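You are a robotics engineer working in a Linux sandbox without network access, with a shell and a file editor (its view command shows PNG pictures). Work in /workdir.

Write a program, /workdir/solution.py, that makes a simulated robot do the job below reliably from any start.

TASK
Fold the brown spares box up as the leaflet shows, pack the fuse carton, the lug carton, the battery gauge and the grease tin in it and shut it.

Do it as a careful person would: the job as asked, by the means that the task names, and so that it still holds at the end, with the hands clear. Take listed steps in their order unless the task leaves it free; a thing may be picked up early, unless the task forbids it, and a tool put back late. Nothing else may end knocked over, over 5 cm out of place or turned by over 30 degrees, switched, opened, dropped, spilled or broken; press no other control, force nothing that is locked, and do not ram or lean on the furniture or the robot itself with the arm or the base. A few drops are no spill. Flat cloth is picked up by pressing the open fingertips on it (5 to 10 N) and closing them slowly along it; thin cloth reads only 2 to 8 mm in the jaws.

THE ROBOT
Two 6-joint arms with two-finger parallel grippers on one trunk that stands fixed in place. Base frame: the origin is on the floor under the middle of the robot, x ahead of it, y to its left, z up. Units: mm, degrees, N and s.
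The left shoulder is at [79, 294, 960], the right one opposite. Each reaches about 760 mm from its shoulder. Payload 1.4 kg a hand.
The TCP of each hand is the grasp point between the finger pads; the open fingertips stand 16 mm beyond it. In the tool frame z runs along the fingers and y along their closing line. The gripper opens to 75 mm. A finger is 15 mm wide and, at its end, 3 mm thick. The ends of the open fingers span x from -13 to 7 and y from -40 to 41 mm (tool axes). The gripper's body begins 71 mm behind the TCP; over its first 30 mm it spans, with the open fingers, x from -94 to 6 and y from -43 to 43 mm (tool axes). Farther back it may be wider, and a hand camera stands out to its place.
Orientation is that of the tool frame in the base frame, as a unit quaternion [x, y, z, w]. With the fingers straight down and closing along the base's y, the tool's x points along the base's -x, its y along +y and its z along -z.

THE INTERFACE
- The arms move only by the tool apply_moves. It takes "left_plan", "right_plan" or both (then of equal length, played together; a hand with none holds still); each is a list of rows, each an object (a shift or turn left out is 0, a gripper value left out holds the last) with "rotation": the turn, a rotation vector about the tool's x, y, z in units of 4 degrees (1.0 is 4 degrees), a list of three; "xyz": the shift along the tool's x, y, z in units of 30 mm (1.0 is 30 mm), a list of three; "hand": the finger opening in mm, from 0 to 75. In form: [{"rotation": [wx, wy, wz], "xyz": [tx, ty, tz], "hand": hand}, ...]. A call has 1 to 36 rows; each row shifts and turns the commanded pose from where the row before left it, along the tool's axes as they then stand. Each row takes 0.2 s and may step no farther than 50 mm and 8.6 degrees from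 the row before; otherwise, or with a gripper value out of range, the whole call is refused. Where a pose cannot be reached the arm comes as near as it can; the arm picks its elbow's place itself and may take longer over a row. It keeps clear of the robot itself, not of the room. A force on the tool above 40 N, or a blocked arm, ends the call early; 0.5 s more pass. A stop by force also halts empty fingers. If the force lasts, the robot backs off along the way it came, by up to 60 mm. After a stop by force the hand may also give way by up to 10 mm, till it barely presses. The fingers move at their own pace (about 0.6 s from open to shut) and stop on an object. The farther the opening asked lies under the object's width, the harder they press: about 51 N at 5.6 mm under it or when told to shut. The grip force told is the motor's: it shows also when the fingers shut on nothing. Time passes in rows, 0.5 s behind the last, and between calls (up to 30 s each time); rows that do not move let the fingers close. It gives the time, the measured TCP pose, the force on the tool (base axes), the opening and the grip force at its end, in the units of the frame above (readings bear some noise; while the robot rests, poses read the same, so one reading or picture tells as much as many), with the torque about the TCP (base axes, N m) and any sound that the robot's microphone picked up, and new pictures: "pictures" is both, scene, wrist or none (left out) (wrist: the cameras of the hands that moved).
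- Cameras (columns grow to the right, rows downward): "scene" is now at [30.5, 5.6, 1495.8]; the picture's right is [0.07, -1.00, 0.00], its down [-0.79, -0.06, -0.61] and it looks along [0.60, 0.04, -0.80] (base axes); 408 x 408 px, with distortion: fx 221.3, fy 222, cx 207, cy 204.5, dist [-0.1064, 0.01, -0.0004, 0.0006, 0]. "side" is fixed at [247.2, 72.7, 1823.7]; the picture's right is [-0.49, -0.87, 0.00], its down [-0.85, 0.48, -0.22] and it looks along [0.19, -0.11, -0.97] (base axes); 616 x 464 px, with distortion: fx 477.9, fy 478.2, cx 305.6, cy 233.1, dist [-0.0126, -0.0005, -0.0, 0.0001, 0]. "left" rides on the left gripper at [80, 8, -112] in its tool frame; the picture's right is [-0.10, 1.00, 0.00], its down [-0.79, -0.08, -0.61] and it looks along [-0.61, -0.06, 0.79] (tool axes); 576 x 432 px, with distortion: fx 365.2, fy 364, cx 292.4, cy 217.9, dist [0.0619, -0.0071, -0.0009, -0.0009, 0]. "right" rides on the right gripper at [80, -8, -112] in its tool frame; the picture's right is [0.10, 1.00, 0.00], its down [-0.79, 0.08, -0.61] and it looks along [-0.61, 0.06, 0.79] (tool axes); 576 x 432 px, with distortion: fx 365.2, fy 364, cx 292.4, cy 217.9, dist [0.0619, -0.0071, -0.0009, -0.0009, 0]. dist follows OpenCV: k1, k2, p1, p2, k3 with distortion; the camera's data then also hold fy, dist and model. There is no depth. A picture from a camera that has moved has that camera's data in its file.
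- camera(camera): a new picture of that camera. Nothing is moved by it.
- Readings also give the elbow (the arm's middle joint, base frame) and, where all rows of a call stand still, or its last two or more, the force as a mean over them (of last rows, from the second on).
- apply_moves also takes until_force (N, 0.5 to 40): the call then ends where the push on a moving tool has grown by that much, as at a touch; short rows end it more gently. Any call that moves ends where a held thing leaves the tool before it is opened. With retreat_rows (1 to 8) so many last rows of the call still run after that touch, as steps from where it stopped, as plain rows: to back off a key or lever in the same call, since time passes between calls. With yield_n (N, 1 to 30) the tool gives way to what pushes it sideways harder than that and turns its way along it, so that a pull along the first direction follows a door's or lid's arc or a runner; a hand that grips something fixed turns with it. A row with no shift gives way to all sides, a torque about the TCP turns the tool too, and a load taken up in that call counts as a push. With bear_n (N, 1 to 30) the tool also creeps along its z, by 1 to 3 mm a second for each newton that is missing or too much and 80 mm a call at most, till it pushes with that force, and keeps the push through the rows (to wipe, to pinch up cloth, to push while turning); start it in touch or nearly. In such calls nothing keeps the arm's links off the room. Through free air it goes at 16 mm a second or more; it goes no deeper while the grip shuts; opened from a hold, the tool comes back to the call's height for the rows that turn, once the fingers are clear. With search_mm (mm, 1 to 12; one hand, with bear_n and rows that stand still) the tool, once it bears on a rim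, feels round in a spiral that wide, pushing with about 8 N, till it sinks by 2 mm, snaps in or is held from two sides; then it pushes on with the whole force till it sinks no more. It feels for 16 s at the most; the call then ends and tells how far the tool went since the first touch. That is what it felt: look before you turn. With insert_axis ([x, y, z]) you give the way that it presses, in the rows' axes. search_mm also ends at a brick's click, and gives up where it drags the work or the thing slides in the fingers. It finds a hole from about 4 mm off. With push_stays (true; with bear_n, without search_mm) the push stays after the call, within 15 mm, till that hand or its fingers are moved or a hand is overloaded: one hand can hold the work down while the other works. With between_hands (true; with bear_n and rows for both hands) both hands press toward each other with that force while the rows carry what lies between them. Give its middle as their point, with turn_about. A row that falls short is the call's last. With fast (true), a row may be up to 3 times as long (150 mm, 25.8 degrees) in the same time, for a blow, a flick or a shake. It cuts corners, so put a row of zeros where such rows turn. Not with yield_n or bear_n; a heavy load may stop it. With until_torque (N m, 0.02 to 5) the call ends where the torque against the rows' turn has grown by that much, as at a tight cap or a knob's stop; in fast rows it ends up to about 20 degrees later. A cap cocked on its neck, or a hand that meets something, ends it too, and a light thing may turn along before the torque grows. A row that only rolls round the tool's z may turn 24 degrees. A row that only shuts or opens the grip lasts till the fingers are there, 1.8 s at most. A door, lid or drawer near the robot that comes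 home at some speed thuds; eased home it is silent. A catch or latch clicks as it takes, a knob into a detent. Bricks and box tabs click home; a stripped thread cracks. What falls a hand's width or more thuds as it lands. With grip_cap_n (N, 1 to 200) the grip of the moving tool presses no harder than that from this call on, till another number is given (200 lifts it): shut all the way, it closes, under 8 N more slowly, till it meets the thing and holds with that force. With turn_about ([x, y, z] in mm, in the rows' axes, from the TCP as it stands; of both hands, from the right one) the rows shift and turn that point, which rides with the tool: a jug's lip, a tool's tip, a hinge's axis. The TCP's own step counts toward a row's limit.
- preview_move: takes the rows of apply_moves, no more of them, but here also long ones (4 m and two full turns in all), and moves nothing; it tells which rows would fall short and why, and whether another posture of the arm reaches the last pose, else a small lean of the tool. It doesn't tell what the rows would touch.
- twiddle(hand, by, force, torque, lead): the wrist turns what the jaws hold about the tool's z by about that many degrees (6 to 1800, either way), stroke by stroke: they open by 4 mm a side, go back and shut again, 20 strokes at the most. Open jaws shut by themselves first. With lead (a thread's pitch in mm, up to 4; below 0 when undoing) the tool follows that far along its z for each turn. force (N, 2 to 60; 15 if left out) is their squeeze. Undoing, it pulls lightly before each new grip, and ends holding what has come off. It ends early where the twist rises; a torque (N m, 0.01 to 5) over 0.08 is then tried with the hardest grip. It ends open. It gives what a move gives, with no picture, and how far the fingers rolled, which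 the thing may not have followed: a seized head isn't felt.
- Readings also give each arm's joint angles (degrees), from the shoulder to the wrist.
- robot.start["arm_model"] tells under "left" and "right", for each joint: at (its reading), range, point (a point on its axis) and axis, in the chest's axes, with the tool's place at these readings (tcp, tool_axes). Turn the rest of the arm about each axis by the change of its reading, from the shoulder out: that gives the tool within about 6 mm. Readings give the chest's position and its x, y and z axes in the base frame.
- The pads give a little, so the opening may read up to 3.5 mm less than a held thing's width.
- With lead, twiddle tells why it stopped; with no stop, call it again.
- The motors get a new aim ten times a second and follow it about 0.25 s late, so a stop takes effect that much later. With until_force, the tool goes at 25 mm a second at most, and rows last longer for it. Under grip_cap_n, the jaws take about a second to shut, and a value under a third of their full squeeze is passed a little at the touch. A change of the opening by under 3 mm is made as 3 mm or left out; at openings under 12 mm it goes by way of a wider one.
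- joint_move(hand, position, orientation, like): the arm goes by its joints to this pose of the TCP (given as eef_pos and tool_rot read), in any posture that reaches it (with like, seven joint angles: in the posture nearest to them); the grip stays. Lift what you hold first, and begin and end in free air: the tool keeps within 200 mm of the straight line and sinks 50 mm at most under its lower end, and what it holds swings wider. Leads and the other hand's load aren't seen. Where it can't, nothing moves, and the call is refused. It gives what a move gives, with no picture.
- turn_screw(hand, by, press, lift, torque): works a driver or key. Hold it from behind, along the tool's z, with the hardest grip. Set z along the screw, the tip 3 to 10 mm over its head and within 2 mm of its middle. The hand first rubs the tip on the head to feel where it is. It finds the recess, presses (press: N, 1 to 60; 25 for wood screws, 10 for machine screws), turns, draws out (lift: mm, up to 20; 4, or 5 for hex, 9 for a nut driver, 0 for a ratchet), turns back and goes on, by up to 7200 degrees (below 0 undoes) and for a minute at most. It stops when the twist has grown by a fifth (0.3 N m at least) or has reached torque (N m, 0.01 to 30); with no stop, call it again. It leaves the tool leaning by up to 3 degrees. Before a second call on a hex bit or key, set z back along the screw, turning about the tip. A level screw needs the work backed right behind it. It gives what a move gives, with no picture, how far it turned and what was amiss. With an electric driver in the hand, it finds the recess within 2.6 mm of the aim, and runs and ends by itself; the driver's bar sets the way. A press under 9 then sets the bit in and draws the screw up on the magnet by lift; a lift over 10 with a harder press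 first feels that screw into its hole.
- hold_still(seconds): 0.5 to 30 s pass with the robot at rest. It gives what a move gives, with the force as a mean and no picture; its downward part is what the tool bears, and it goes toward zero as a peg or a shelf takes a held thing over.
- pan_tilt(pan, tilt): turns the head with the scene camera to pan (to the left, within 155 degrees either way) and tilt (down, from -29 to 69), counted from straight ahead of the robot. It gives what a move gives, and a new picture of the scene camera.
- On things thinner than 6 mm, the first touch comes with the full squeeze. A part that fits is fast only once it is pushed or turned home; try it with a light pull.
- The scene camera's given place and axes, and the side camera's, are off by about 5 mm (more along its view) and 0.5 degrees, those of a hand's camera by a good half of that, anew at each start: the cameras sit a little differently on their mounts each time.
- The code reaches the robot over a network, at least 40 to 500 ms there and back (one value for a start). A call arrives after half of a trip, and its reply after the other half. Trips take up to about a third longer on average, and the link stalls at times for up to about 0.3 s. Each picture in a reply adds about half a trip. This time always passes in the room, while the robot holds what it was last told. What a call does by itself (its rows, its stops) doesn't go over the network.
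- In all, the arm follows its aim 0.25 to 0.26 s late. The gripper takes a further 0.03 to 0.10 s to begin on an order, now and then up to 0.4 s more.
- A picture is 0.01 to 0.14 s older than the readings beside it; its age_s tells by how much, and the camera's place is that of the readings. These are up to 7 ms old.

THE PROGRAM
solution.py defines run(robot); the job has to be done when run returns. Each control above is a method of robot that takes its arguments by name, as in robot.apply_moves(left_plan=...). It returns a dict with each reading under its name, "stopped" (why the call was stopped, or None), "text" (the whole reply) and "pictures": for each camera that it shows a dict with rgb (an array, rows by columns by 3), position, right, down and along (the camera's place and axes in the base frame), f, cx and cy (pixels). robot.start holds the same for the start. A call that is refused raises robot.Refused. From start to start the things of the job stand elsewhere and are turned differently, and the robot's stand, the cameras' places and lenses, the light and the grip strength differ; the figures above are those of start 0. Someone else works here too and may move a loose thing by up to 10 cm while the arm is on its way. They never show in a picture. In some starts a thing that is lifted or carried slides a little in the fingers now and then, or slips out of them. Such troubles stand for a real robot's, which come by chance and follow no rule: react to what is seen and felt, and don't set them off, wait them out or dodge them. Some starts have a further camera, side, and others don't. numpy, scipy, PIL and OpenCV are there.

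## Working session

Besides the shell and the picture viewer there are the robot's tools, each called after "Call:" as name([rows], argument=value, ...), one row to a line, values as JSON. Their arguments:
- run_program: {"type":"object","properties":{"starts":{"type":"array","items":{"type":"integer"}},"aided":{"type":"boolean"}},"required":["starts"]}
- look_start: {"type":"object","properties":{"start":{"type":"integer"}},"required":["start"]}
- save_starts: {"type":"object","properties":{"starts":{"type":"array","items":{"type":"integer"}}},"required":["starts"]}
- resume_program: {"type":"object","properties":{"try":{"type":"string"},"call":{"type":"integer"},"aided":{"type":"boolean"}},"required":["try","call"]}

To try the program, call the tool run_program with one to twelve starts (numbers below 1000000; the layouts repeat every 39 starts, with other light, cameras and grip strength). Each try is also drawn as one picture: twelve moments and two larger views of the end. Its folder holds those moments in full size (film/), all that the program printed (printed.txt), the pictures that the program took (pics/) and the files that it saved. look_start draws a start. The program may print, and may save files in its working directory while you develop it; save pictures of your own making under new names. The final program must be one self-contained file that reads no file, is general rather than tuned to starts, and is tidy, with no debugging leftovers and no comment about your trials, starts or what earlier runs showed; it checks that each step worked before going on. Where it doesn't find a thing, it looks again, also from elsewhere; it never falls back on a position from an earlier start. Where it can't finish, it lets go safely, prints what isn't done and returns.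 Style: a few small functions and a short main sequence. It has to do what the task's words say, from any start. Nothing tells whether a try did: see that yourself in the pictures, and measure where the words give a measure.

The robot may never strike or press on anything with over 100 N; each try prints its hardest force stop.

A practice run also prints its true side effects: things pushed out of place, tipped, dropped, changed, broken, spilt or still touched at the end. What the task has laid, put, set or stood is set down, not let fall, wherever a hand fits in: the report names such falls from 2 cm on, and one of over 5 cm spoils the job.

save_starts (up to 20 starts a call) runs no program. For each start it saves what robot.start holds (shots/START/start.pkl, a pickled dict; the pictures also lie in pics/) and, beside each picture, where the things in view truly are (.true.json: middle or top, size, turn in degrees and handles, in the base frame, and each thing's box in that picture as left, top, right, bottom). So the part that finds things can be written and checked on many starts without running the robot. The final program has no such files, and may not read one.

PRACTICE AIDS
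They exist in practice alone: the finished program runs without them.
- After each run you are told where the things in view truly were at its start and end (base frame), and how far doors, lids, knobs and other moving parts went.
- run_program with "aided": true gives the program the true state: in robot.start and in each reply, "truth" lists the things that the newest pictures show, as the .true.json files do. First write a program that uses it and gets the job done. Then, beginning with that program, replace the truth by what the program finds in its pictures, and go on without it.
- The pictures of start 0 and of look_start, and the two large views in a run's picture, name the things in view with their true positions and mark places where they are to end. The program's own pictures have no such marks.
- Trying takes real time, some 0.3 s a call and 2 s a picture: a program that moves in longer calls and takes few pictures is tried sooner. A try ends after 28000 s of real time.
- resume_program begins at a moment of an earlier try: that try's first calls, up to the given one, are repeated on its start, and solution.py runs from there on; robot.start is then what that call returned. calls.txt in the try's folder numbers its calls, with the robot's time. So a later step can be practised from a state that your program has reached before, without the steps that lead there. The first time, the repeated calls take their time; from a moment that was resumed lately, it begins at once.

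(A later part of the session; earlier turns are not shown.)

```bash
cd /workdir && cat src/c_box.py src/f_plan.py src/g_move.py src/h_cal.py
```

```text
# ---------------------------------------------------------------- the box
# Box frame: origin on the table under the middle of the base, lid toward +y, front wall toward -y.

HALF = 1.5


def make_panels():
    """name: (parent, hinge point, hinge axis, outline when flat, the outline's cut edges)"""
    def both(*pts):
        return list(pts) + [(-x, y) for x, y in pts[::-1]]
    panels = {
        'base': (None, (0, 0), (1, 0), both((96.5, -76.5), (96.5, 76.5)), []),
        'front': ('base', (0, -76.5), (-1, 0), both((96.5, -124.7), (96.5, -76.5)), [0, 2]),
        'top': ('front', (0, -124.7), (-1, 0), both((92.9, -131.4), (92.9, -124.7)), [0, 2]),
        'inner': ('top', (0, -131.4), (-1, 0), both((90, -178), (92.8, -131.4)), [0, 2, 3]),
        'back': ('base', (0, 76.5), (1, 0), both((96, 76.5), (96, 124.6)), [0, 2]),
        'lid': ('back', (0, 124.6), (1, 0), both((92, 124.6), (92, 267.6)), []),
        'flap': ('lid', (0, 267.6), (1, 0), both((86, 267.6), (75, 307)), [0, 1, 2])}
    for s in (1, -1):
        for name, parent, hinge, axis, outline, cut in (
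                ('side', 'base', (96.5, 0), (0, -s), [(96.5, -73.3), (144.5, -73.3), (144.5, 73.3), (96.5, 73.3)], [1]),
                ('front ear', ('side', s), (120, -73.3), (-1, 0),
                 [(99.5, -133.5), (132, -133.5), (142.5, -115), (142.5, -73.3), (99.5, -73.3)], [0, 1, 2, 4]),
                ('back ear', ('side', s), (120, 73.3), (1, 0),
                 [(99.5, 73.3), (142.5, 73.3), (142.5, 109), (132, 127.5), (99.5, 127.5)], [1, 2, 3, 4]),
                ('wing', 'lid', (92, 200), (0, -s),
                 [(92, 130.5), (103.5, 135.5), (115, 146), (124.3, 160.8), (131, 176), (131, 246), (92, 260)],
                 [0, 1, 2, 3, 4, 5])):
            panels[name, s] = (parent, (s * hinge[0], hinge[1]), axis, [(s * x, y) for x, y in outline], cut)
    return {name: (parent, vec(*hinge, HALF), vec(*axis, 0), np.array([(x, y, HALF) for x, y in outline]), cut)
            for name, (parent, hinge, axis, outline, cut) in panels.items()}


PANELS = make_panels()
AREAS = {name: cv2.contourArea(panel[3][:, :2].astype(np.float32)) for name, panel in PANELS.items()}


def lineage(name):
    """A panel and those that it hangs on."""
    return [name] + lineage(PANELS[name][0]) if name else []


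def title(name):
    return name if isinstance(name, str) else ('right ' if name[1] > 0 else 'left ') + name[0]


def make_edges(step=4):
    """Points along the cut edges: panel number, place and outward direction."""
    found = []
    for k, (name, (_, _, _, outline, cut)) in enumerate(PANELS.items()):
        for i in cut:
            a, b = outline[i], outline[(i + 1) % len(outline)]
            length, d = np.linalg.norm(b - a), unit(b - a)
            out = cross(d, EZ) * np.sign(cross(d, EZ) @ (a - outline.mean(0)))
            n = max(1, int((length - 3) / step))
            for p in a + d * (1.5 + (np.arange(n)[:, None] + .5) / n * (length - 3)):
                tab = abs(abs(p[0]) - 52.5) if name == 'inner' and i == 3 else 99
                if not 15.5 < tab < 19.5:
                    found.append((k, *(p + out * 2.7 * (tab < 16)), *out))
    for s in (1, -1):
        for x in np.arange(37, 70, step):
            found += [(0, s * x, -73.5, HALF, 0, 1, 0), (0, s * x, -68.5, HALF, 0, -1, 0)]
        found += [(0, s * 34, -71, HALF, s, 0, 0), (0, s * 72, -71, HALF, -s, 0, 0)]
    found = np.array(found)
    return found[:, 0].astype(int), found[:, 1:4], found[:, 4:]


EDGE_PANEL, EDGE_AT, EDGE_OUT = make_edges()


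class Box:
    """Where the box lies and how far each crease is folded (degrees)."""

    def __init__(self, x, y, yaw, angles=()):
        self.x, self.y, self.yaw = self.place = x, y, yaw
        self.t, self.R = vec(x, y, TABLE), turned(yaw * EZ)
        self.angles = {**dict.fromkeys(PANELS, 0), **dict(angles)}
        self.frames = {None: (self.R, self.t)}
        for name, (parent, hinge, axis, _, _) in PANELS.items():
            Q, (R, t) = turned(axis * self.angles[name]), self.frames[parent]
            self.frames[name] = (R @ Q, t + R @ (hinge - Q @ hinge))
        del self.frames[None]

    def moved(self, x, y, yaw):
        return Box(x, y, yaw, self.angles)

    def bent(self, angles):
        return Box(*self.place, {**self.angles, **angles})

    def at(self, x, y, z=0, panel='base'):
        """Where a point of the flat blank now is."""
        R, t = self.frames[panel]
        return t + R @ vec(x, y, z)

    def way(self, x, y, z=0, panel='base'):
        return self.frames[panel][0] @ vec(x, y, z)

    def outline(self, name):
        R, t = self.frames[name]
        return PANELS[name][3] @ R.T + t

    def flat(self):
        """The panels that lie on the table."""
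        return [name for name in PANELS if self.outline(name)[:, 2].max() < TABLE + 9]

    def handles(self):
        """The sides that stand high enough to be taken by their faces."""
        return [('side', s) for s in (1, -1) if self.angles['side', s] > 42]

    def corners(self):
        return np.vstack([self.outline(name) for name in PANELS])

    def edges(self):
        R, t = (np.array(a)[EDGE_PANEL] for a in zip(*self.frames.values()))
        return apply(R, EDGE_AT) + t, apply(R, EDGE_OUT), R[:, :, 2]

    def gap(self, balls, skip=()):
        """How far each set of balls (x, y, z, radius) keeps from the card."""
        found = np.full(balls.shape[:-2], 999.)
        for name, (R, t) in self.frames.items():
            if name not in skip:
                outline, flat = PANELS[name][3], (balls[..., :3] - t) @ R
                far = norm(flat - flat.clip(outline.min(0), outline.max(0)))
                found = np.minimum(found, (far - balls[..., 3]).min(-1, initial=999) - HALF)
        return found
# ---------------------------------------------------------------- planning: which arm, which way, and where the box has to lie

PRESS_TILTS, PRESS_TURNS = map(np.array, zip(*(
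    (tilt, frame(turned(az * EZ) @ vec(sind(tilt), 0, -cosd(tilt)), turned(roll * EZ) @ EX))
    for tilt in (0, 15, 30, 45) for az in range(0, 360, 45 if tilt else 360) for roll in range(0, 360, 45))))
ENOUGH, AMPLE = 5, 18


class Task:
    """One thing to do to the box. Its ways are (cost, way); path gives a way's key steps."""
    touches, after, hold = (), (), 0

    def ready(self, box):
        return all(task.done(box) for task in self.after)

    def footing(self, way):
        """Points of the box frame that have to lie on the table."""
        return [(0, 0)]


def arm_room(world, arm, steps, hand=HAND_OUTLINE):
    """How far an arm keeps from its joints' limits, its trunk, the table, the leaflet and the items at each step."""
    balls = arm.balls(steps, hand)
    low = np.where(balls[..., 3] > 14, balls[..., 2] - balls[..., 3] - (balls[..., 3] > 25) * 15, np.inf).min(-1)
    return least(2 * joint_margin(arm.aims(steps)) + 2, trunk_gap(balls) - 18, 3 * (low - TABLE) + 3,
                 world.table.leaflet_gap(balls) - 10, 2 * gap(balls, world.item_balls()) + 10, 30)


def placed(places, points, free=False):
    """Box frame points, or free vectors, for each of many places (x, y, yaw) of the box."""
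    moved = np.einsum('pij,...j->p...i', turned(places[:, 2:] * EZ), points)
    return moved if free else moved + (places * (1, 1, 0)).reshape((-1,) + (1,) * (points.ndim - 1) + (3,))


def unplaced(places, balls):
    """Each place's set of balls in the frame of the box that lies there."""
    return with_radii((balls[..., :3] - (places * (1, 1, 0))[:, None]) @ turned(places[:, 2:] * EZ), balls[..., 3])


def way_rooms(world, task, places):
    """The room that each place, arm and way leaves for a task, and what the ways cost."""
    box, ready = world.box.moved(0, 0, 0), task.ready(world.box)
    steps = stack([stack(task.path(box, way)) for _, way in task.ways])
    fixed = 3 * box.gap(hand_balls(*steps.parts[:3]), task.touches).min(-1) + 12 if ready else 30
    footing = placed(places, np.array([[(x, y, 0) for x, y in task.footing(way)] for _, way in task.ways]))
    fixed = np.minimum(fixed, footing[..., 0].min(-1) - world.table.edge)
    steps = Step(placed(places, steps.p), placed(places, steps.R.swapaxes(-1, -2), True).swapaxes(-1, -2),
                 np.broadcast_to(steps.opening, (len(places),) + steps.opening.shape),
                 placed(places, steps.force, True), placed(places, steps.moment, True))
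    rooms = np.full((len(places), 2, len(task.ways)), -99.)
    for i, arm in enumerate(world.arms):
        near = np.nonzero((fixed > 0) & (joint_margin(arm.angles(steps)).min(-1) > -3))
        if len(near[0]):
            wrist = arm.balls(steps[near], HAND_OUTLINE)[:, :, len(HAND_OUTLINE):].reshape(len(near[0]), -1, 4)
            rooms[:, i][near] = least(fixed[near], arm_room(world, arm, steps[near]).min(-1),
                                      2 * box.gap(unplaced(places[near[0]], wrist), box.flat()))
    return rooms, np.array([cost for cost, _ in task.ways])


def presses(world, arm, box, spots, force):
    """Steps with which a shut hand can press on these spots, their room and their cost."""
    tips = np.array([box.at(x, y, 3) for x, y in spots])
    spot, turn = np.indices((len(spots), len(PRESS_TURNS))).reshape(2, -1)
    R, force = PRESS_TURNS[turn], np.tile(-force * EZ, (len(spot), 1))
    steps = Step(tips[spot] - R @ TIP, R, 0. * spot, force, cross(R @ TIP, force) / 1000)
    near = (joint_margin(arm.angles(steps)) > 0) & (tips[spot, 0] > world.table.edge + 12)
    steps, cost = steps[near], (.15 * PRESS_TILTS[turn] + .5 * spot)[near]
    return steps, least(arm_room(world, arm, steps), arm_room(world, arm, steps.but(60 * EZ)),
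                        2 * box.gap(arm.balls(steps)[:, ::2], box.flat())), cost


def apart(arm, steps, other, other_steps):
    """The room between two arms, as they stand and as they are aimed."""
    return np.minimum(gap(arm.balls(steps), other.balls(other_steps)) - 12,
                      gap(arm.aimed_balls(steps), other.aimed_balls(other_steps)) - 20)


def best_hold(world, box, task, arm, way):
    """The best step for the other hand to hold the box down with, and its room."""
    holder, path = world.other(arm), stack(task.path(box, way))
    steps, room, cost = presses(world, holder, box, task.holds(way), task.hold)
    room = np.minimum(room, gap(holder.balls(steps, HAND_OUTLINE), arm.balls(path, HAND_OUTLINE)) - 25)
    best = np.argsort(cost - room)[:25]
    if not len(best):
        return None, -99
    room = np.minimum(room[best], apart(holder, steps[best], arm, path))
    k = np.argmax(room - cost[best] * (room > ENOUGH))
    return steps[best[k]], room[k]


def best_plan(world, box, task, need):
    """(arm, way, hold) to do a task with where this box lies, or None."""
    rooms, costs = way_rooms(world, task, vec(*box.place)[None])
    order = np.argsort((costs - rooms[0]).ravel())
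    for i, k in [ik for ik in zip(*np.unravel_index(order, rooms[0].shape)) if rooms[0][ik] >= need][:4]:
        arm, way = world.arms[i], task.ways[k][1]
        hold, room = best_hold(world, box, task, arm, way) if task.hold else (None, need)
        if room >= need:
            return arm, way, hold


def lying_room(world, places):
    """For places of the box: the room to the leaflet, to the table's edge and the trunk, and to each loose item."""
    box = world.box.moved(0, 0, 0)
    corners = placed(places, box.corners())
    weight = placed(places, np.average([box.outline(n).mean(0) for n in PANELS], 0, [AREAS[n] for n in PANELS]))
    firm = least(weight[:, 0] - 45, places[:, 0] - 55) - world.table.edge
    clear = np.minimum(norm(corners[..., :2]).min(-1) - 130, trunk_gap(with_radii(corners, 20)))
    return (world.table.leaflet_gap(with_radii(corners, 25)), np.minimum(firm, clear),
            box.gap(unplaced(places, world.item_balls())[:, :, None]))


def slide_paths(world, places, count):
    """The box's way to each place, drawn back from the leaflet where need be."""
    start = vec(*world.box.place)
    paths = start + (places - start)[:, None] * np.linspace(0, 1, count)[:, None]
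    back = np.minimum(lying_room(world, paths.reshape(-1, 3))[0], 0).reshape(-1, count)
    paths[:, 1:, 0] += 1.05 * back[:, 1:]
    return paths


def best_place(world, tasks):
    """A place for the box that suits most of these tasks, and the items that lie in the way there."""
    box, edge = world.box, world.table.edge
    places = np.array(list(itertools.product(np.arange(max(edge + 62, 260), min(edge + 340, 620), 20),
                                             np.arange(-200, 251, 50),
                                             box.yaw + (np.arange(-180, 181, 15) if box.handles() else ZERO[:1]))))
    places = places[np.minimum(*lying_room(world, places)[:2]) > 5]
    _, firm, items = lying_room(world, slide_paths(world, places, 7)[:, 1:].reshape(-1, 3))
    firm, blocked = firm.reshape(len(places), 6).min(1) > -10, (items.reshape(len(places), 6, -1) < 0).any(1)
    places, blocked = places[firm], blocked[firm]
    rooms = np.array([way_rooms(world, task, places)[0].max((1, 2), initial=-99) for task in tasks])
    ready = np.array([task.ready(box) for task in tasks])
    if box.handles():
        grips = np.max([way_rooms(world, Handle(name), places)[0] for name in box.handles()], axis=(0, 2, 3))
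        rooms = np.minimum(rooms, grips)
    score = np.where(ready, 1, .4) @ np.interp(rooms, (ENOUGH, AMPLE, 30), (0, 1, 1.1)) - 1.5 * blocked.sum(1)
    score -= abs(places[:, 2] - box.yaw) / 150 + norm(places[:, :2] - (box.x, box.y)) / 600
    for need in (AMPLE, ENOUGH + 4):
        for k in [k for k in np.argsort(-score) if (rooms[ready, k] >= need).any()][:12]:
            if any(best_plan(world, box.moved(*places[k]), task, need * .7)
                   for task, room in zip(tasks, rooms[:, k]) if room >= need and task.ready(box)):
                return places[k], [name for name, b in zip(world.items, blocked[k]) if b]
    raise Trouble('there is no place on the table where the arms can do the next fold')
# ---------------------------------------------------------------- moving the arms and the box

def route(world, arm, goal):
    """Steps through free air to a goal."""
    other, start, end = world.other(arm), arm.angles(arm.step), arm.angles(goal)
    others = np.vstack([other.balls(other.step), other.aimed_balls(other.step)])
    count = int(abs((end - start) * vec(1, 1, 1, .5, .5, .4)).max() / 4) + 3
    s, rng, best = np.linspace(0, 1, count)[:, None], np.random.default_rng(0), (-99, None)
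    for tries, spread in ((1, 0), (30, .6), (40, 1.2), (60, 2.2)):
        bends = spread * rng.normal(size=(2, tries, 1, 6)) * vec(8, 8, 8, 12, 12, 25)
        q = start + s * (end - start) + sind(180 * s) * (bends[0] + spread * vec(0, -8, -4, 10, 0, 0))
        q += sind(360 * s) * bends[1] / 2
        openings = np.tile(arm.step.opening + s[:, 0] * (goal.opening - arm.step.opening), (tries, 1))
        steps = Step(*chain(arm.root, q)[:2], openings, 0 * q[..., :3], 0 * q[..., :3])
        balls = arm.balls(steps)
        room = least(arm_room(world, arm, steps, HAND), gap(balls, others) - 20, world.box.gap(balls) - 5,
                     (balls[..., 2] - balls[..., 3]).min(-1) - TABLE - 20)
        spare = room.min(1) - min(12, room[0, 0] - 2, room[0, -1] - 2)
        if spare.max() > best[0]:
            best = spare.max(), steps[spare.argmax()]
        if best[0] >= 0:
            break
    if best[0] < -10:
        raise Trouble('there is no free way for the %s arm' % arm.side)
    return [best[1][i] for i in range(1, count)]


def travel(world, arm, goal):
    arm.go(*route(world, arm, goal), pace=32)


def park(world, *arms):
    """Bring arms out of the way, and the robot's aim for them back in step with ours."""
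    for arm in arms:
        if norm(arm.step.p - arm.home.p) > 10:
            travel(world, arm, arm.home)
        if abs(arm.q - arm.wish).max() > 2:
            arm.read(arm.robot.joint_move(hand=arm.side, position=arm.sent[0].tolist(),
                                          orientation=Rotation.from_matrix(arm.sent[1]).as_quat().tolist()))


def press_down(world, arm, step):
    """Bring a shut hand down on the card."""
    travel(world, arm, step.but(60 * EZ))
    arm.go(step.but(6 * EZ), pace=15)
    arm.go(step.but(), step, pace=4)


def lift_off(arm):
    arm.go(arm.step.but(), arm.step.but(60 * EZ), pace=10)
# ---------------------------------------------------------------- calibration on the flat blank

def viewpoints(world, arm, count, tries=5000):
    """Varied poses from which the hand's camera sees much of the blank's outline."""
    rng, box, P = np.random.default_rng(0), world.box, world.box.edges()[0][::2]
    R = turned(turned(rng.uniform(0, 360, (tries, 1)) * EZ)[..., 0] * rng.uniform(0, 42, (tries, 1))) @ DOWN
    R = R @ turned(rng.uniform(0, 360, (tries, 1)) * EZ)
    p = box.t + rng.uniform((-170, -210, 80), (170, 330, 160), (tries, 3)) @ box.R.T
    steps = Step(p, R, np.full(tries, 75.), 0 * p, 0 * p)
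    steps = steps[arm_room(world, arm, steps) > 22]
    Y = (P - (steps.p + steps.R @ arm.camera[1])[:, None]) @ steps.R @ arm.camera[0]
    seen = (abs(Y[..., 0]) < .72 * Y[..., 2]) & (abs(Y[..., 1] + .3 * Y[..., 2]) < .25 * Y[..., 2]) & (Y[..., 2] < 380)
    balls, other = arm.balls(steps, HAND_OUTLINE), world.other(arm)
    free = ((balls[..., 2] - balls[..., 3]).min(-1) > TABLE + 55) & (gap(balls, other.balls(other.step)) > 70)
    found = [k for k in np.nonzero(free & (seen.sum(1) > 35))[0] if np.linalg.eigvalsh(np.cov(P[seen[k], :2].T))[0] > 400]
    if len(found) < count:
        raise Trouble('the blank is out of reach')
    steps, merit = steps[found], seen[found].sum(1) / 5
    q = arm.angles(steps) * vec(2, 2, 2, 1, 1, .6)
    far, chosen = norm(q[:, None] - q), [merit.argmax()]
    while len(chosen) < count:
        chosen.append(np.argmax(far[chosen].min(0) + merit))
    order = [chosen.pop(0)]
    while chosen:
        order.append(chosen.pop(np.argmin(far[order[-1], chosen])))
    return [steps[k] for k in order]


def sighting(view, box, rough):
    """A view's true pose, found from the flat blank, with its weight matrix; None if too little fits."""
    view.place()
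    if rough:
        rough_match(view, box)
    count, H = fine_match(view, box)
    spread = np.linalg.inv(H) + np.diag(np.repeat((.6, .15), 3) ** 2)
    return (view, view.R, view.t, np.linalg.cholesky(np.linalg.inv(spread)).T) if count > 50 else None


def adjust(arm, sightings, tips=None):
    """Fit an arm's joint offsets, give, camera mount and root to the sightings; gives the median misfit."""
    spread = np.r_[.7, 1, 1, 3, 3, 3, 0, .03, .05, .1, .1, 0, 3, 3, 3, .4, .4, .4, 12, 8, 5]

    def misfit(x):
        arm.offset, flex, arm.mount, shift = np.split(x * spread, (6, 12, 18))
        arm.flex, arm.root, r = FLEX + flex, ROOTS[arm.side] + shift, [x]
        for view, R, t, W in sightings:
            Q, p = view.modelled()
            r.append(W @ np.r_[p - t, turn_of(Q @ R.T)])
        if tips is not None:
            r.append((sightings[0][0].tip_pixels() - tips).ravel() / 1.2)
        return np.concatenate(r)
    x = least_squares(misfit, np.zeros(len(spread)), loss='soft_l1', f_scale=2, max_nfev=15).x
    return np.median(abs(misfit(x)[len(x):])) if sightings else np.inf


def calibrate(world, arm):
    """Learn where an arm truly is from its camera's views of the flat blank."""
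    box, views, sightings, lags = world.box, [], [], []
    for step in viewpoints(world, arm, 12):
        travel(world, arm, step)
        views.append(HandView(arm))
        lags.append(arm.q - arm.wish + arm.droop)
        arm.droop = np.mean(lags, axis=0)
        sightings += filter(None, [sighting(views[-1], box, rough=True)])
        adjust(arm, sightings)
        arm.step = Step(*chain(arm.root, arm.aim + arm.joint_error(arm.aim, 0, 0))[:2], 75)
    park(world, arm)
    for rough in (True, False):
        sightings = list(filter(None, (sighting(view, box, rough) for view in views)))
        misfit = adjust(arm, sightings, fingertips(views) if sightings else None)
    return sightings, misfit
```

```bash
cd /workdir && cat src/i_fold.py src/k_work.py
```

```text
# ---------------------------------------------------------------- the folds

def crease_line(box, name, along):
    """A point of a panel's crease, the crease's axis, and the way out from it over the flat blank."""
    parent, hinge, axis, _, _ = PANELS[name]
    return box.at(*(hinge + along * axis), parent), box.way(*axis, parent), box.way(*cross(EZ, axis), parent)


def astride(out, outer, tilt, roll):
    """Fingers down and closing along out, with this finger outermost; tilted along the crease and rolled about it."""
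    return turned(roll * cross(out, EZ)) @ turned(-tilt * out) @ frame(-EZ, outer * cross(EZ, out))


class Pinch(Task):
    """Start a flat panel's fold: one fingertip presses on the crease, the other's pad rolls the edge up."""

    def __init__(self, name, width, goal, rolls, after=()):
        self.name, self.width, self.goal, self.rolls, self.after = name, width, goal, rolls, after
        self.ways = [(.3 * abs(tilt) + .1 * abs(along), (along, outer, tilt))
                     for along in (0, 30, -30) for outer in (1, -1) for tilt in (0, 12, -12)]
        self.touches = [n for n in PANELS if name in lineage(n)] + lineage(name)

    def __str__(self):
        return 'lifting the ' + title(self.name)

    def done(self, box):
        return box.angles[self.name] >= self.goal

    def step(self, box, way, roll, opening, inset=4, lift=0, inner=0, outer=0, moment=0):
        along, finger, tilt = way
        point, axis, out = crease_line(box, self.name, along)
        tip = point - inset * out + (HALF + lift + 3 * abs(sind(tilt))) * EZ
        step = with_tip(tip, astride(out, finger, tilt, roll), opening, -finger)
        return step.pushing(-inner * EZ, tip, moment * axis).pushing(-outer * EZ, step.tip(finger))

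    def hover(self, box, way):
        return self.step(box, way, -3, 75, 14, 60)

    def path(self, box, way):
        return [self.hover(box, way), self.step(box, way, -4, self.width + 9, inner=12, outer=4),
                self.step(box, way, self.rolls[-1], self.width, inner=15, moment=.2)]

    def footing(self, way):
        point, _, out = crease_line(Box(0, 0, 0), self.name, way[0])
        return [(point + d * out)[:2] for d in (-20, self.width + 10)]

    def do(self, world, arm, way, _):
        travel(world, arm, self.hover(world.box, way))
        for _ in range(4):
            if self.done(world.look(arm, self.name)):
                break
            self.pinch(arm, world.box, way)
        else:
            world.look(arm, self.name)

    def pinch(self, arm, box, way):
        point, axis, out = crease_line(box, self.name, way[0])
        opening = self.width * cosd(box.angles[self.name]) + 9
        level = -np.degrees(np.arcsin(3 / opening))

        def at(*args, **loads):
            return self.step(box, way, *args, **loads)

        def inset():
            return np.clip((point - arm.pose().tip(-way[1])) @ out, -5, 12)
        arm.go(at(level, opening, 4, 30), at(level, opening, 4, 6), pace=15)
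        arm.go(at(level, opening), at(level, opening, inner=8, outer=7), pace=4)
        level += turn_of(arm.pose().R @ arm.step.R.T) @ axis
        d, lift = inset(), (arm.pose().tip(-way[1]) - arm.step.tip(-way[1]))[2]
        arm.go(at(level, opening, d, lift, 12, 4), pace=4)
        arm.grip = 14
        arm.go(at(level, opening - 9, d - 3, lift, 12, 4), pace=3)
        arm.wait()
        for roll in self.rolls:
            d = inset()
            arm.go(at(roll, arm.width, d, lift, 15, moment=self.moment), pace=6)
            if arm.width < 20:
                break
        arm.go(at(10, arm.width, d, inner=4), pace=12)
        arm.grip = 0
        arm.go(arm.step.but(3 * EZ, min(75, opening + 8)))
        arm.go(self.hover(box, way), pace=20)

    moment = .2


class Twist(Task):
    """Take a panel by its faces and fold it far past square, since the card springs back."""

    def __init__(self, name, goal=0, after=()):
        self.name, self.goal, self.after = name, goal, after
        self.touches = [n for n in PANELS if name in lineage(n)]

    def __str__(self):
        return 'folding the ' + title(self.name)

    def done(self, box):
        return box.angles[self.name] >= self.goal

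    def step(self, box, way, angle, opening, back=0):
        tip, lean, finger = way
        box, z = box.bent({self.name: angle}), turned(lean * EZ) @ cross(PANELS[self.name][2], EZ)
        R = frame(box.way(*z, self.name), finger * box.way(*cross(EZ, z), self.name))
        return with_tip(box.at(*tip, HALF, self.name) - back * R[:, 2], R, opening)


class Handle(Twist):
    """A raised panel that hinges on one lying on the table; pushing down on the crease keeps that one there."""

    def __init__(self, name, goal=0, after=()):
        super().__init__(name, goal, after)
        _, hinge, axis, outline, _ = PANELS[name]
        self.out = cross(EZ, axis)
        depth = ((outline - hinge) @ self.out).max() - 27
        self.ways = [(.1 * abs(lean) + .05 * abs(along), ((hinge + along * axis + depth * self.out)[:2], lean, finger))
                     for along in (0, 30, -30) for lean in (0, 15, -15, 30, -30, 45, -45) for finger in (1, -1)]

    def loaded(self, box, way, angle, moment=0, down=8):
        point, axis, _ = crease_line(box, self.name, 0)
        step = self.step(box, way, angle, 3)
        return step.pushing(-down * EZ, point + axis * ((step.tip() - point) @ axis), moment * axis)

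    def path(self, box, way):
        return [self.step(box, way, 82, 55, 45), self.step(box, way, 82, 55), self.loaded(box, way, 87, 0, 3)]

    def footing(self, way):
        return [way[0] - 20 * self.out[:2]]

    def take(self, world, arm, way):
        travel(world, arm, self.step(world.box, way, 82, 55, 45))
        box = world.look(arm, self.name)
        arm.go(*Handle.path(self, box, way)[:2])
        arm.grip = 200
        arm.go(self.loaded(box, way, 87, 0, 3), pace=6)
        arm.wait()
        return box

    def leave(self, world, arm, way, box):
        arm.grip, world.box = 0, box
        arm.go(self.step(box, way, 85, 55))
        arm.go(self.step(box, way, 82, 55, 45))
        world.look(arm, self.name)


class Wall(Handle):
    def __init__(self, name, goal, after, turns):
        super().__init__(name, goal, after)
        self.turns = turns

    def path(self, box, way):
        return super().path(box, way)[::2] + [self.loaded(box, way, *turn) for turn in (self.turns[0], self.turns[-1])]

    def footing(self, way):
        return [way[0] - d * self.out[:2] for d in (10, 140)]

    def do(self, world, arm, way, _):
        box = self.take(world, arm, way)
        arm.go(*(self.loaded(box, way, *turn) for turn in self.turns), pace=8)
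        world.robot.hold_still(seconds=20)
        arm.go(self.loaded(box, way, 120, 0, 5), self.loaded(box, way, 90, 0, 3))
        self.leave(world, arm, way, box)


def best_handle(world, path):
    """The handle, arm and way that take the box farthest along a path, and the part of the path."""
    found = [(0, 0)]
    for handle in map(Handle, world.box.handles()):
        rooms, costs = way_rooms(world, handle, path)
        rooms = np.minimum.accumulate(rooms)
        count = (rooms >= ENOUGH).sum(0)
        score = count + (np.where(rooms >= ENOUGH, rooms, 30).min(0) - costs) / 40
        i, k = np.unravel_index(score.argmax(), score.shape)
        found.append((score[i, k], count[i, k], handle, world.arms[i], handle.ways[k][1]))
    _, count, *grip = max(found, key=lambda option: option[0])
    return (*grip, path[:count]) if count > 2 else None


def best_tow(world, shift):
    """The arm and its step to pull the box along with one fingertip."""
    found = []
    for arm in world.arms:
        steps, room, cost = presses(world, arm, world.box, [(x, 45) for x in (0, 30, -30)], 7)
        room = least(room, *(arm_room(world, arm, steps.but(shift + up * EZ)) for up in (0, 60)))
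        found += [(room[k] - cost[k], arm, steps[k]) for k in np.argsort(cost - room)[:1] if room[k] > ENOUGH]
    if not found:
        raise Trouble('the hands find no grip to slide the box with')
    return max(found, key=lambda option: option[0])[1:]


def tow(world, place):
    shift = (place - world.box.place) * (1, 1, 0)
    arm, step = best_tow(world, shift)
    press_down(world, arm, step)
    arm.go(*(step.but(part * shift).pushing(step.force + 3.3 * unit(shift)) for part in (.1, 1)), pace=8)
    lift_off(arm)
    world.box = world.box.moved(*place[:2], world.box.yaw)
    park(world, arm)


def slide(world, place):
    """Slide the box toward a place, by a raised panel if there is one; it may get only part of the way."""
    grip = best_handle(world, slide_paths(world, place[None], 31)[0])
    if not grip:
        return tow(world, place)
    handle, arm, way, path = grip
    box = handle.take(world, arm, way)
    boxes = [box.moved(*p) for p in path + np.linspace(vec(*box.place) - path[0], 0, len(path))]
    arm.go(*(handle.loaded(b, way, 87, 0, 1) for b in boxes), pace=18)
    handle.leave(world, arm, way, boxes[-1])
    park(world, arm)


class Ear(Twist):
    """An ear of a standing side, taken from above while the other hand holds the box down."""
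    hold = 12

    def __init__(self, name, goal, after):
        super().__init__(name, goal, after)
        self.s, self.f = name[1], PANELS[name][2][0]
        self.ways = [(.1 * abs(lean - 10) + 4 * (finger < 0),
                      (vec(138 - 16 * cosd(lean), 112 - 16 * sind(lean)) * (self.s, self.f),
                       self.s * self.f * (lean - 90), self.s * self.f * finger))
                     for finger, leans in ((1, (-15, 0, 15, 30, 45)), (-1, (15, 25, 35, 45))) for lean in leans]

    def path(self, box, way):
        if not self.ready(box):
            box = box.bent({('side', self.s): 88, self.name: -30})
        rest = box.angles[self.name]
        return [self.step(box, way, *at) for at in ((rest, 30, 40), (rest, 30), (.7 * rest + 46, 3),
                                                    (.3 * rest + 107, 3), (153, 3), (85, 20, 40))]

    def holds(self, way):
        return [(x, y) for y in (-self.f * 45, 110, 170, -100, 240) for x in (-60 * self.s, 0, 60 * self.s)]

    def do(self, world, arm, way, hold):
        press_down(world, world.other(arm), hold)
        travel(world, arm, self.path(world.box, way)[0])
        box = world.look(arm, self.name)
        rest, (point, axis, _) = box.angles[self.name], crease_line(box, self.name, 0)
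        lever = (point - hold.tip()) * (1, 1, 0)

        def turning(angle, moment):
            force = 1000 * moment * axis[2] * cross(lever, EZ) / (lever @ lever)
            return self.step(box, way, angle, 3).pushing(force, point, moment * axis)
        arm.go(*self.path(box, way)[:2])
        arm.grip = 200
        arm.go(turning(rest, 0))
        arm.wait()
        arm.go(*(turning(angle, .08) for angle in np.linspace(rest, 153, 14)[1:]), turning(153, .25), pace=10)
        world.robot.hold_still(seconds=10)
        arm.go(*(turning(angle, 0) for angle in (136, 119, 102, 85)))
        arm.grip = 0
        arm.go(self.step(box, way, 85, 20))
        arm.go(self.step(box, way, 85, 20, 40))
        world.look(arm, self.name)
        lift_off(world.other(arm))


class Roll(Task):
    """Push the front wall up and roll its top and the inner wall over the ears, till the tabs click home."""
    hold, name = 15, 'inner'
    touches = 'base', 'front', 'top', 'inner', ('front ear', 1), ('front ear', -1)
    # The pushing fingertip's place (inward from the crease, up), the hand's lean, its opening and its push.
    RISE = [(-118, 4, 25, 0, 0, 0), (-97, 6, 25, 0, 1, 0), (-85, 25, 25, 0, 2.5, .5), (-65, 45, 25, 0, 3, .5),
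            (-43, 62, 22, 20, 3.2, 0), (-16, 76, 15, 40, 3, 0), (8, 80, 10, 45, 3.5, 0), (26, 74, 10, 55, 2, -4)]

    def __init__(self, after):
        self.after = after
        self.ways = [(.15 * abs(tilt) + .1 * abs(x), (x, outer, tilt))
                     for x in (0, 25, -25) for outer in (1, -1) for tilt in (0, 15, -15)]

    def __str__(self):
        return 'rolling the front wall over'

    def done(self, box):
        return box.angles['front'] > 80 and box.angles['top'] + box.angles['inner'] > 170

    def step(self, box, way, inward, up, lean, opening, push=0, raise_=0):
        x, outer, tilt = way
        tip = box.at(x, inward - 76.5, up)
        return with_tip(tip, astride(box.way(0, -1), outer, tilt, -lean), opening, -outer).pushing(
            box.way(0, push, raise_), tip)

    def path(self, box, way):
        rows = self.RISE[::2] + [(36, 52, 5, 40, -1, -14), (10, 18, 0, 10, 0, -8), (12, 75, 0, 25)]
        return [self.step(box, way, -118, 50, 25, 0)] + [self.step(box, way, *row) for row in rows]

    def footing(self, way):
        return [(way[0], y) for y in (-200, 0, 70)]

    def holds(self, way):
        return [(x, y) for y in (15, 45, 62) for x in (0, 50, -50)]

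    def do(self, world, arm, way, hold):
        press_down(world, world.other(arm), hold)
        travel(world, arm, self.path(world.box, way)[0])
        box = world.look(arm, 'top')
        steps = [self.step(box, way, *row) for row in self.RISE]
        arm.go(steps[0].but(46 * EZ), steps[0].but(5 * EZ))
        for st in steps:
            arm.go(st, pace=6); say(arm, box); show(world)
        for i in range(12):
            _, inward, up = (arm.pose().tip(-way[1]) - box.at(0, -76.5)) @ box.R
            say(arm, box); show(world)
            if up < 25:
                break
            turn = np.degrees(np.arctan2(53 - up, inward - 4)) + 12
            inward, up = 3 + 37 * cosd(turn), 53 - 37 * sind(turn)
            arm.go(self.step(box, way, inward, up, max(0, 8 - turn / 4), inward + np.interp(up, (44, 52), (1, 12)), -1,
                             -min(16, 8 + 3 * i) * np.interp(turn, (30, 70), (1, .5))), pace=5)
        arm.grip = 200
        arm.go(self.step(box, way, 9, 18, 0, 9, 0, -6), pace=4)
        arm.wait(); say(arm, box, 'shut'); show(world)
        arm.grip = 0
        arm.go(arm.step.but(opening=25))
        arm.go(self.step(box, way, 12, 75, 0, 25))
        world.look(arm, 'front', 'top', 'inner')
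        lift_off(world.other(arm))


def fold_tasks():
    lifts = [Pinch(('side', s), 48, 45, (10, 22, 34, 45)) for s in (1, -1)]
    sides = [Wall(lift.name, 84, [lift], ((120, .15), (135, .2), (148, .3), (155, 1))) for lift in lifts]
    ears = [Ear((name, s), 76, sides) for name in ('front ear', 'back ear') for s in (1, -1)]
    top = Pinch('top', 53.3, 15, (10, 22, 34), sides)
    return lifts + sides + ears + [top, Roll(ears + [top])]
# ---------------------------------------------------------------- the job

class World:
    """The robot, and what it knows of the things before it."""

    def __init__(self, robot):
        self.robot, self.arms = robot, [Arm(robot, side) for side in ROOTS]
        self.gains = self.table = self.box = None
        self.items = {}

    def other(self, arm):
        return self.arms[arm is self.arms[0]]

    def item_balls(self):
        return np.array([(item.x, item.y, TABLE - 8, 46) for item in self.items.values()]).reshape(-1, 4)


def let_go(world):
    """Open the hands, lift them clear and park them."""
    for arm in world.arms:
        if norm(arm.step.p - arm.home.p) > 10:
            arm.grip = 0
            arm.go(arm.step.but(opening=min(75, arm.width + 16 * (arm.width > 1))))
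            arm.go(arm.step.but(-50 * arm.step.R[:, 2] + 20 * EZ))
    park(world, *world.arms)


def advance(world, tasks):
    """Do one of the tasks that are due, or slide the box to where one can be done."""
    for task in tasks:
        plan = task.ready(world.box) and best_plan(world, world.box, task, ENOUGH)
        if plan:
            note(world, task, plan)
            task.do(world, *plan)
            park(world, plan[0], world.other(plan[0]))
            return
    place, blocking = best_place(world, tasks)
    note(world, 'drag', (place, blocking))
    slide(world, place)
    world.survey()


def work(world, tasks):
    for _ in range(30):
        pending = [task for task in tasks if not task.done(world.box)]
        if not pending:
            return
        try:
            advance(world, pending)
        except Trouble as trouble:
            print('again:', trouble)
            let_go(world)
            world.survey()
    raise Trouble('%s did not work' % pending[0])
```

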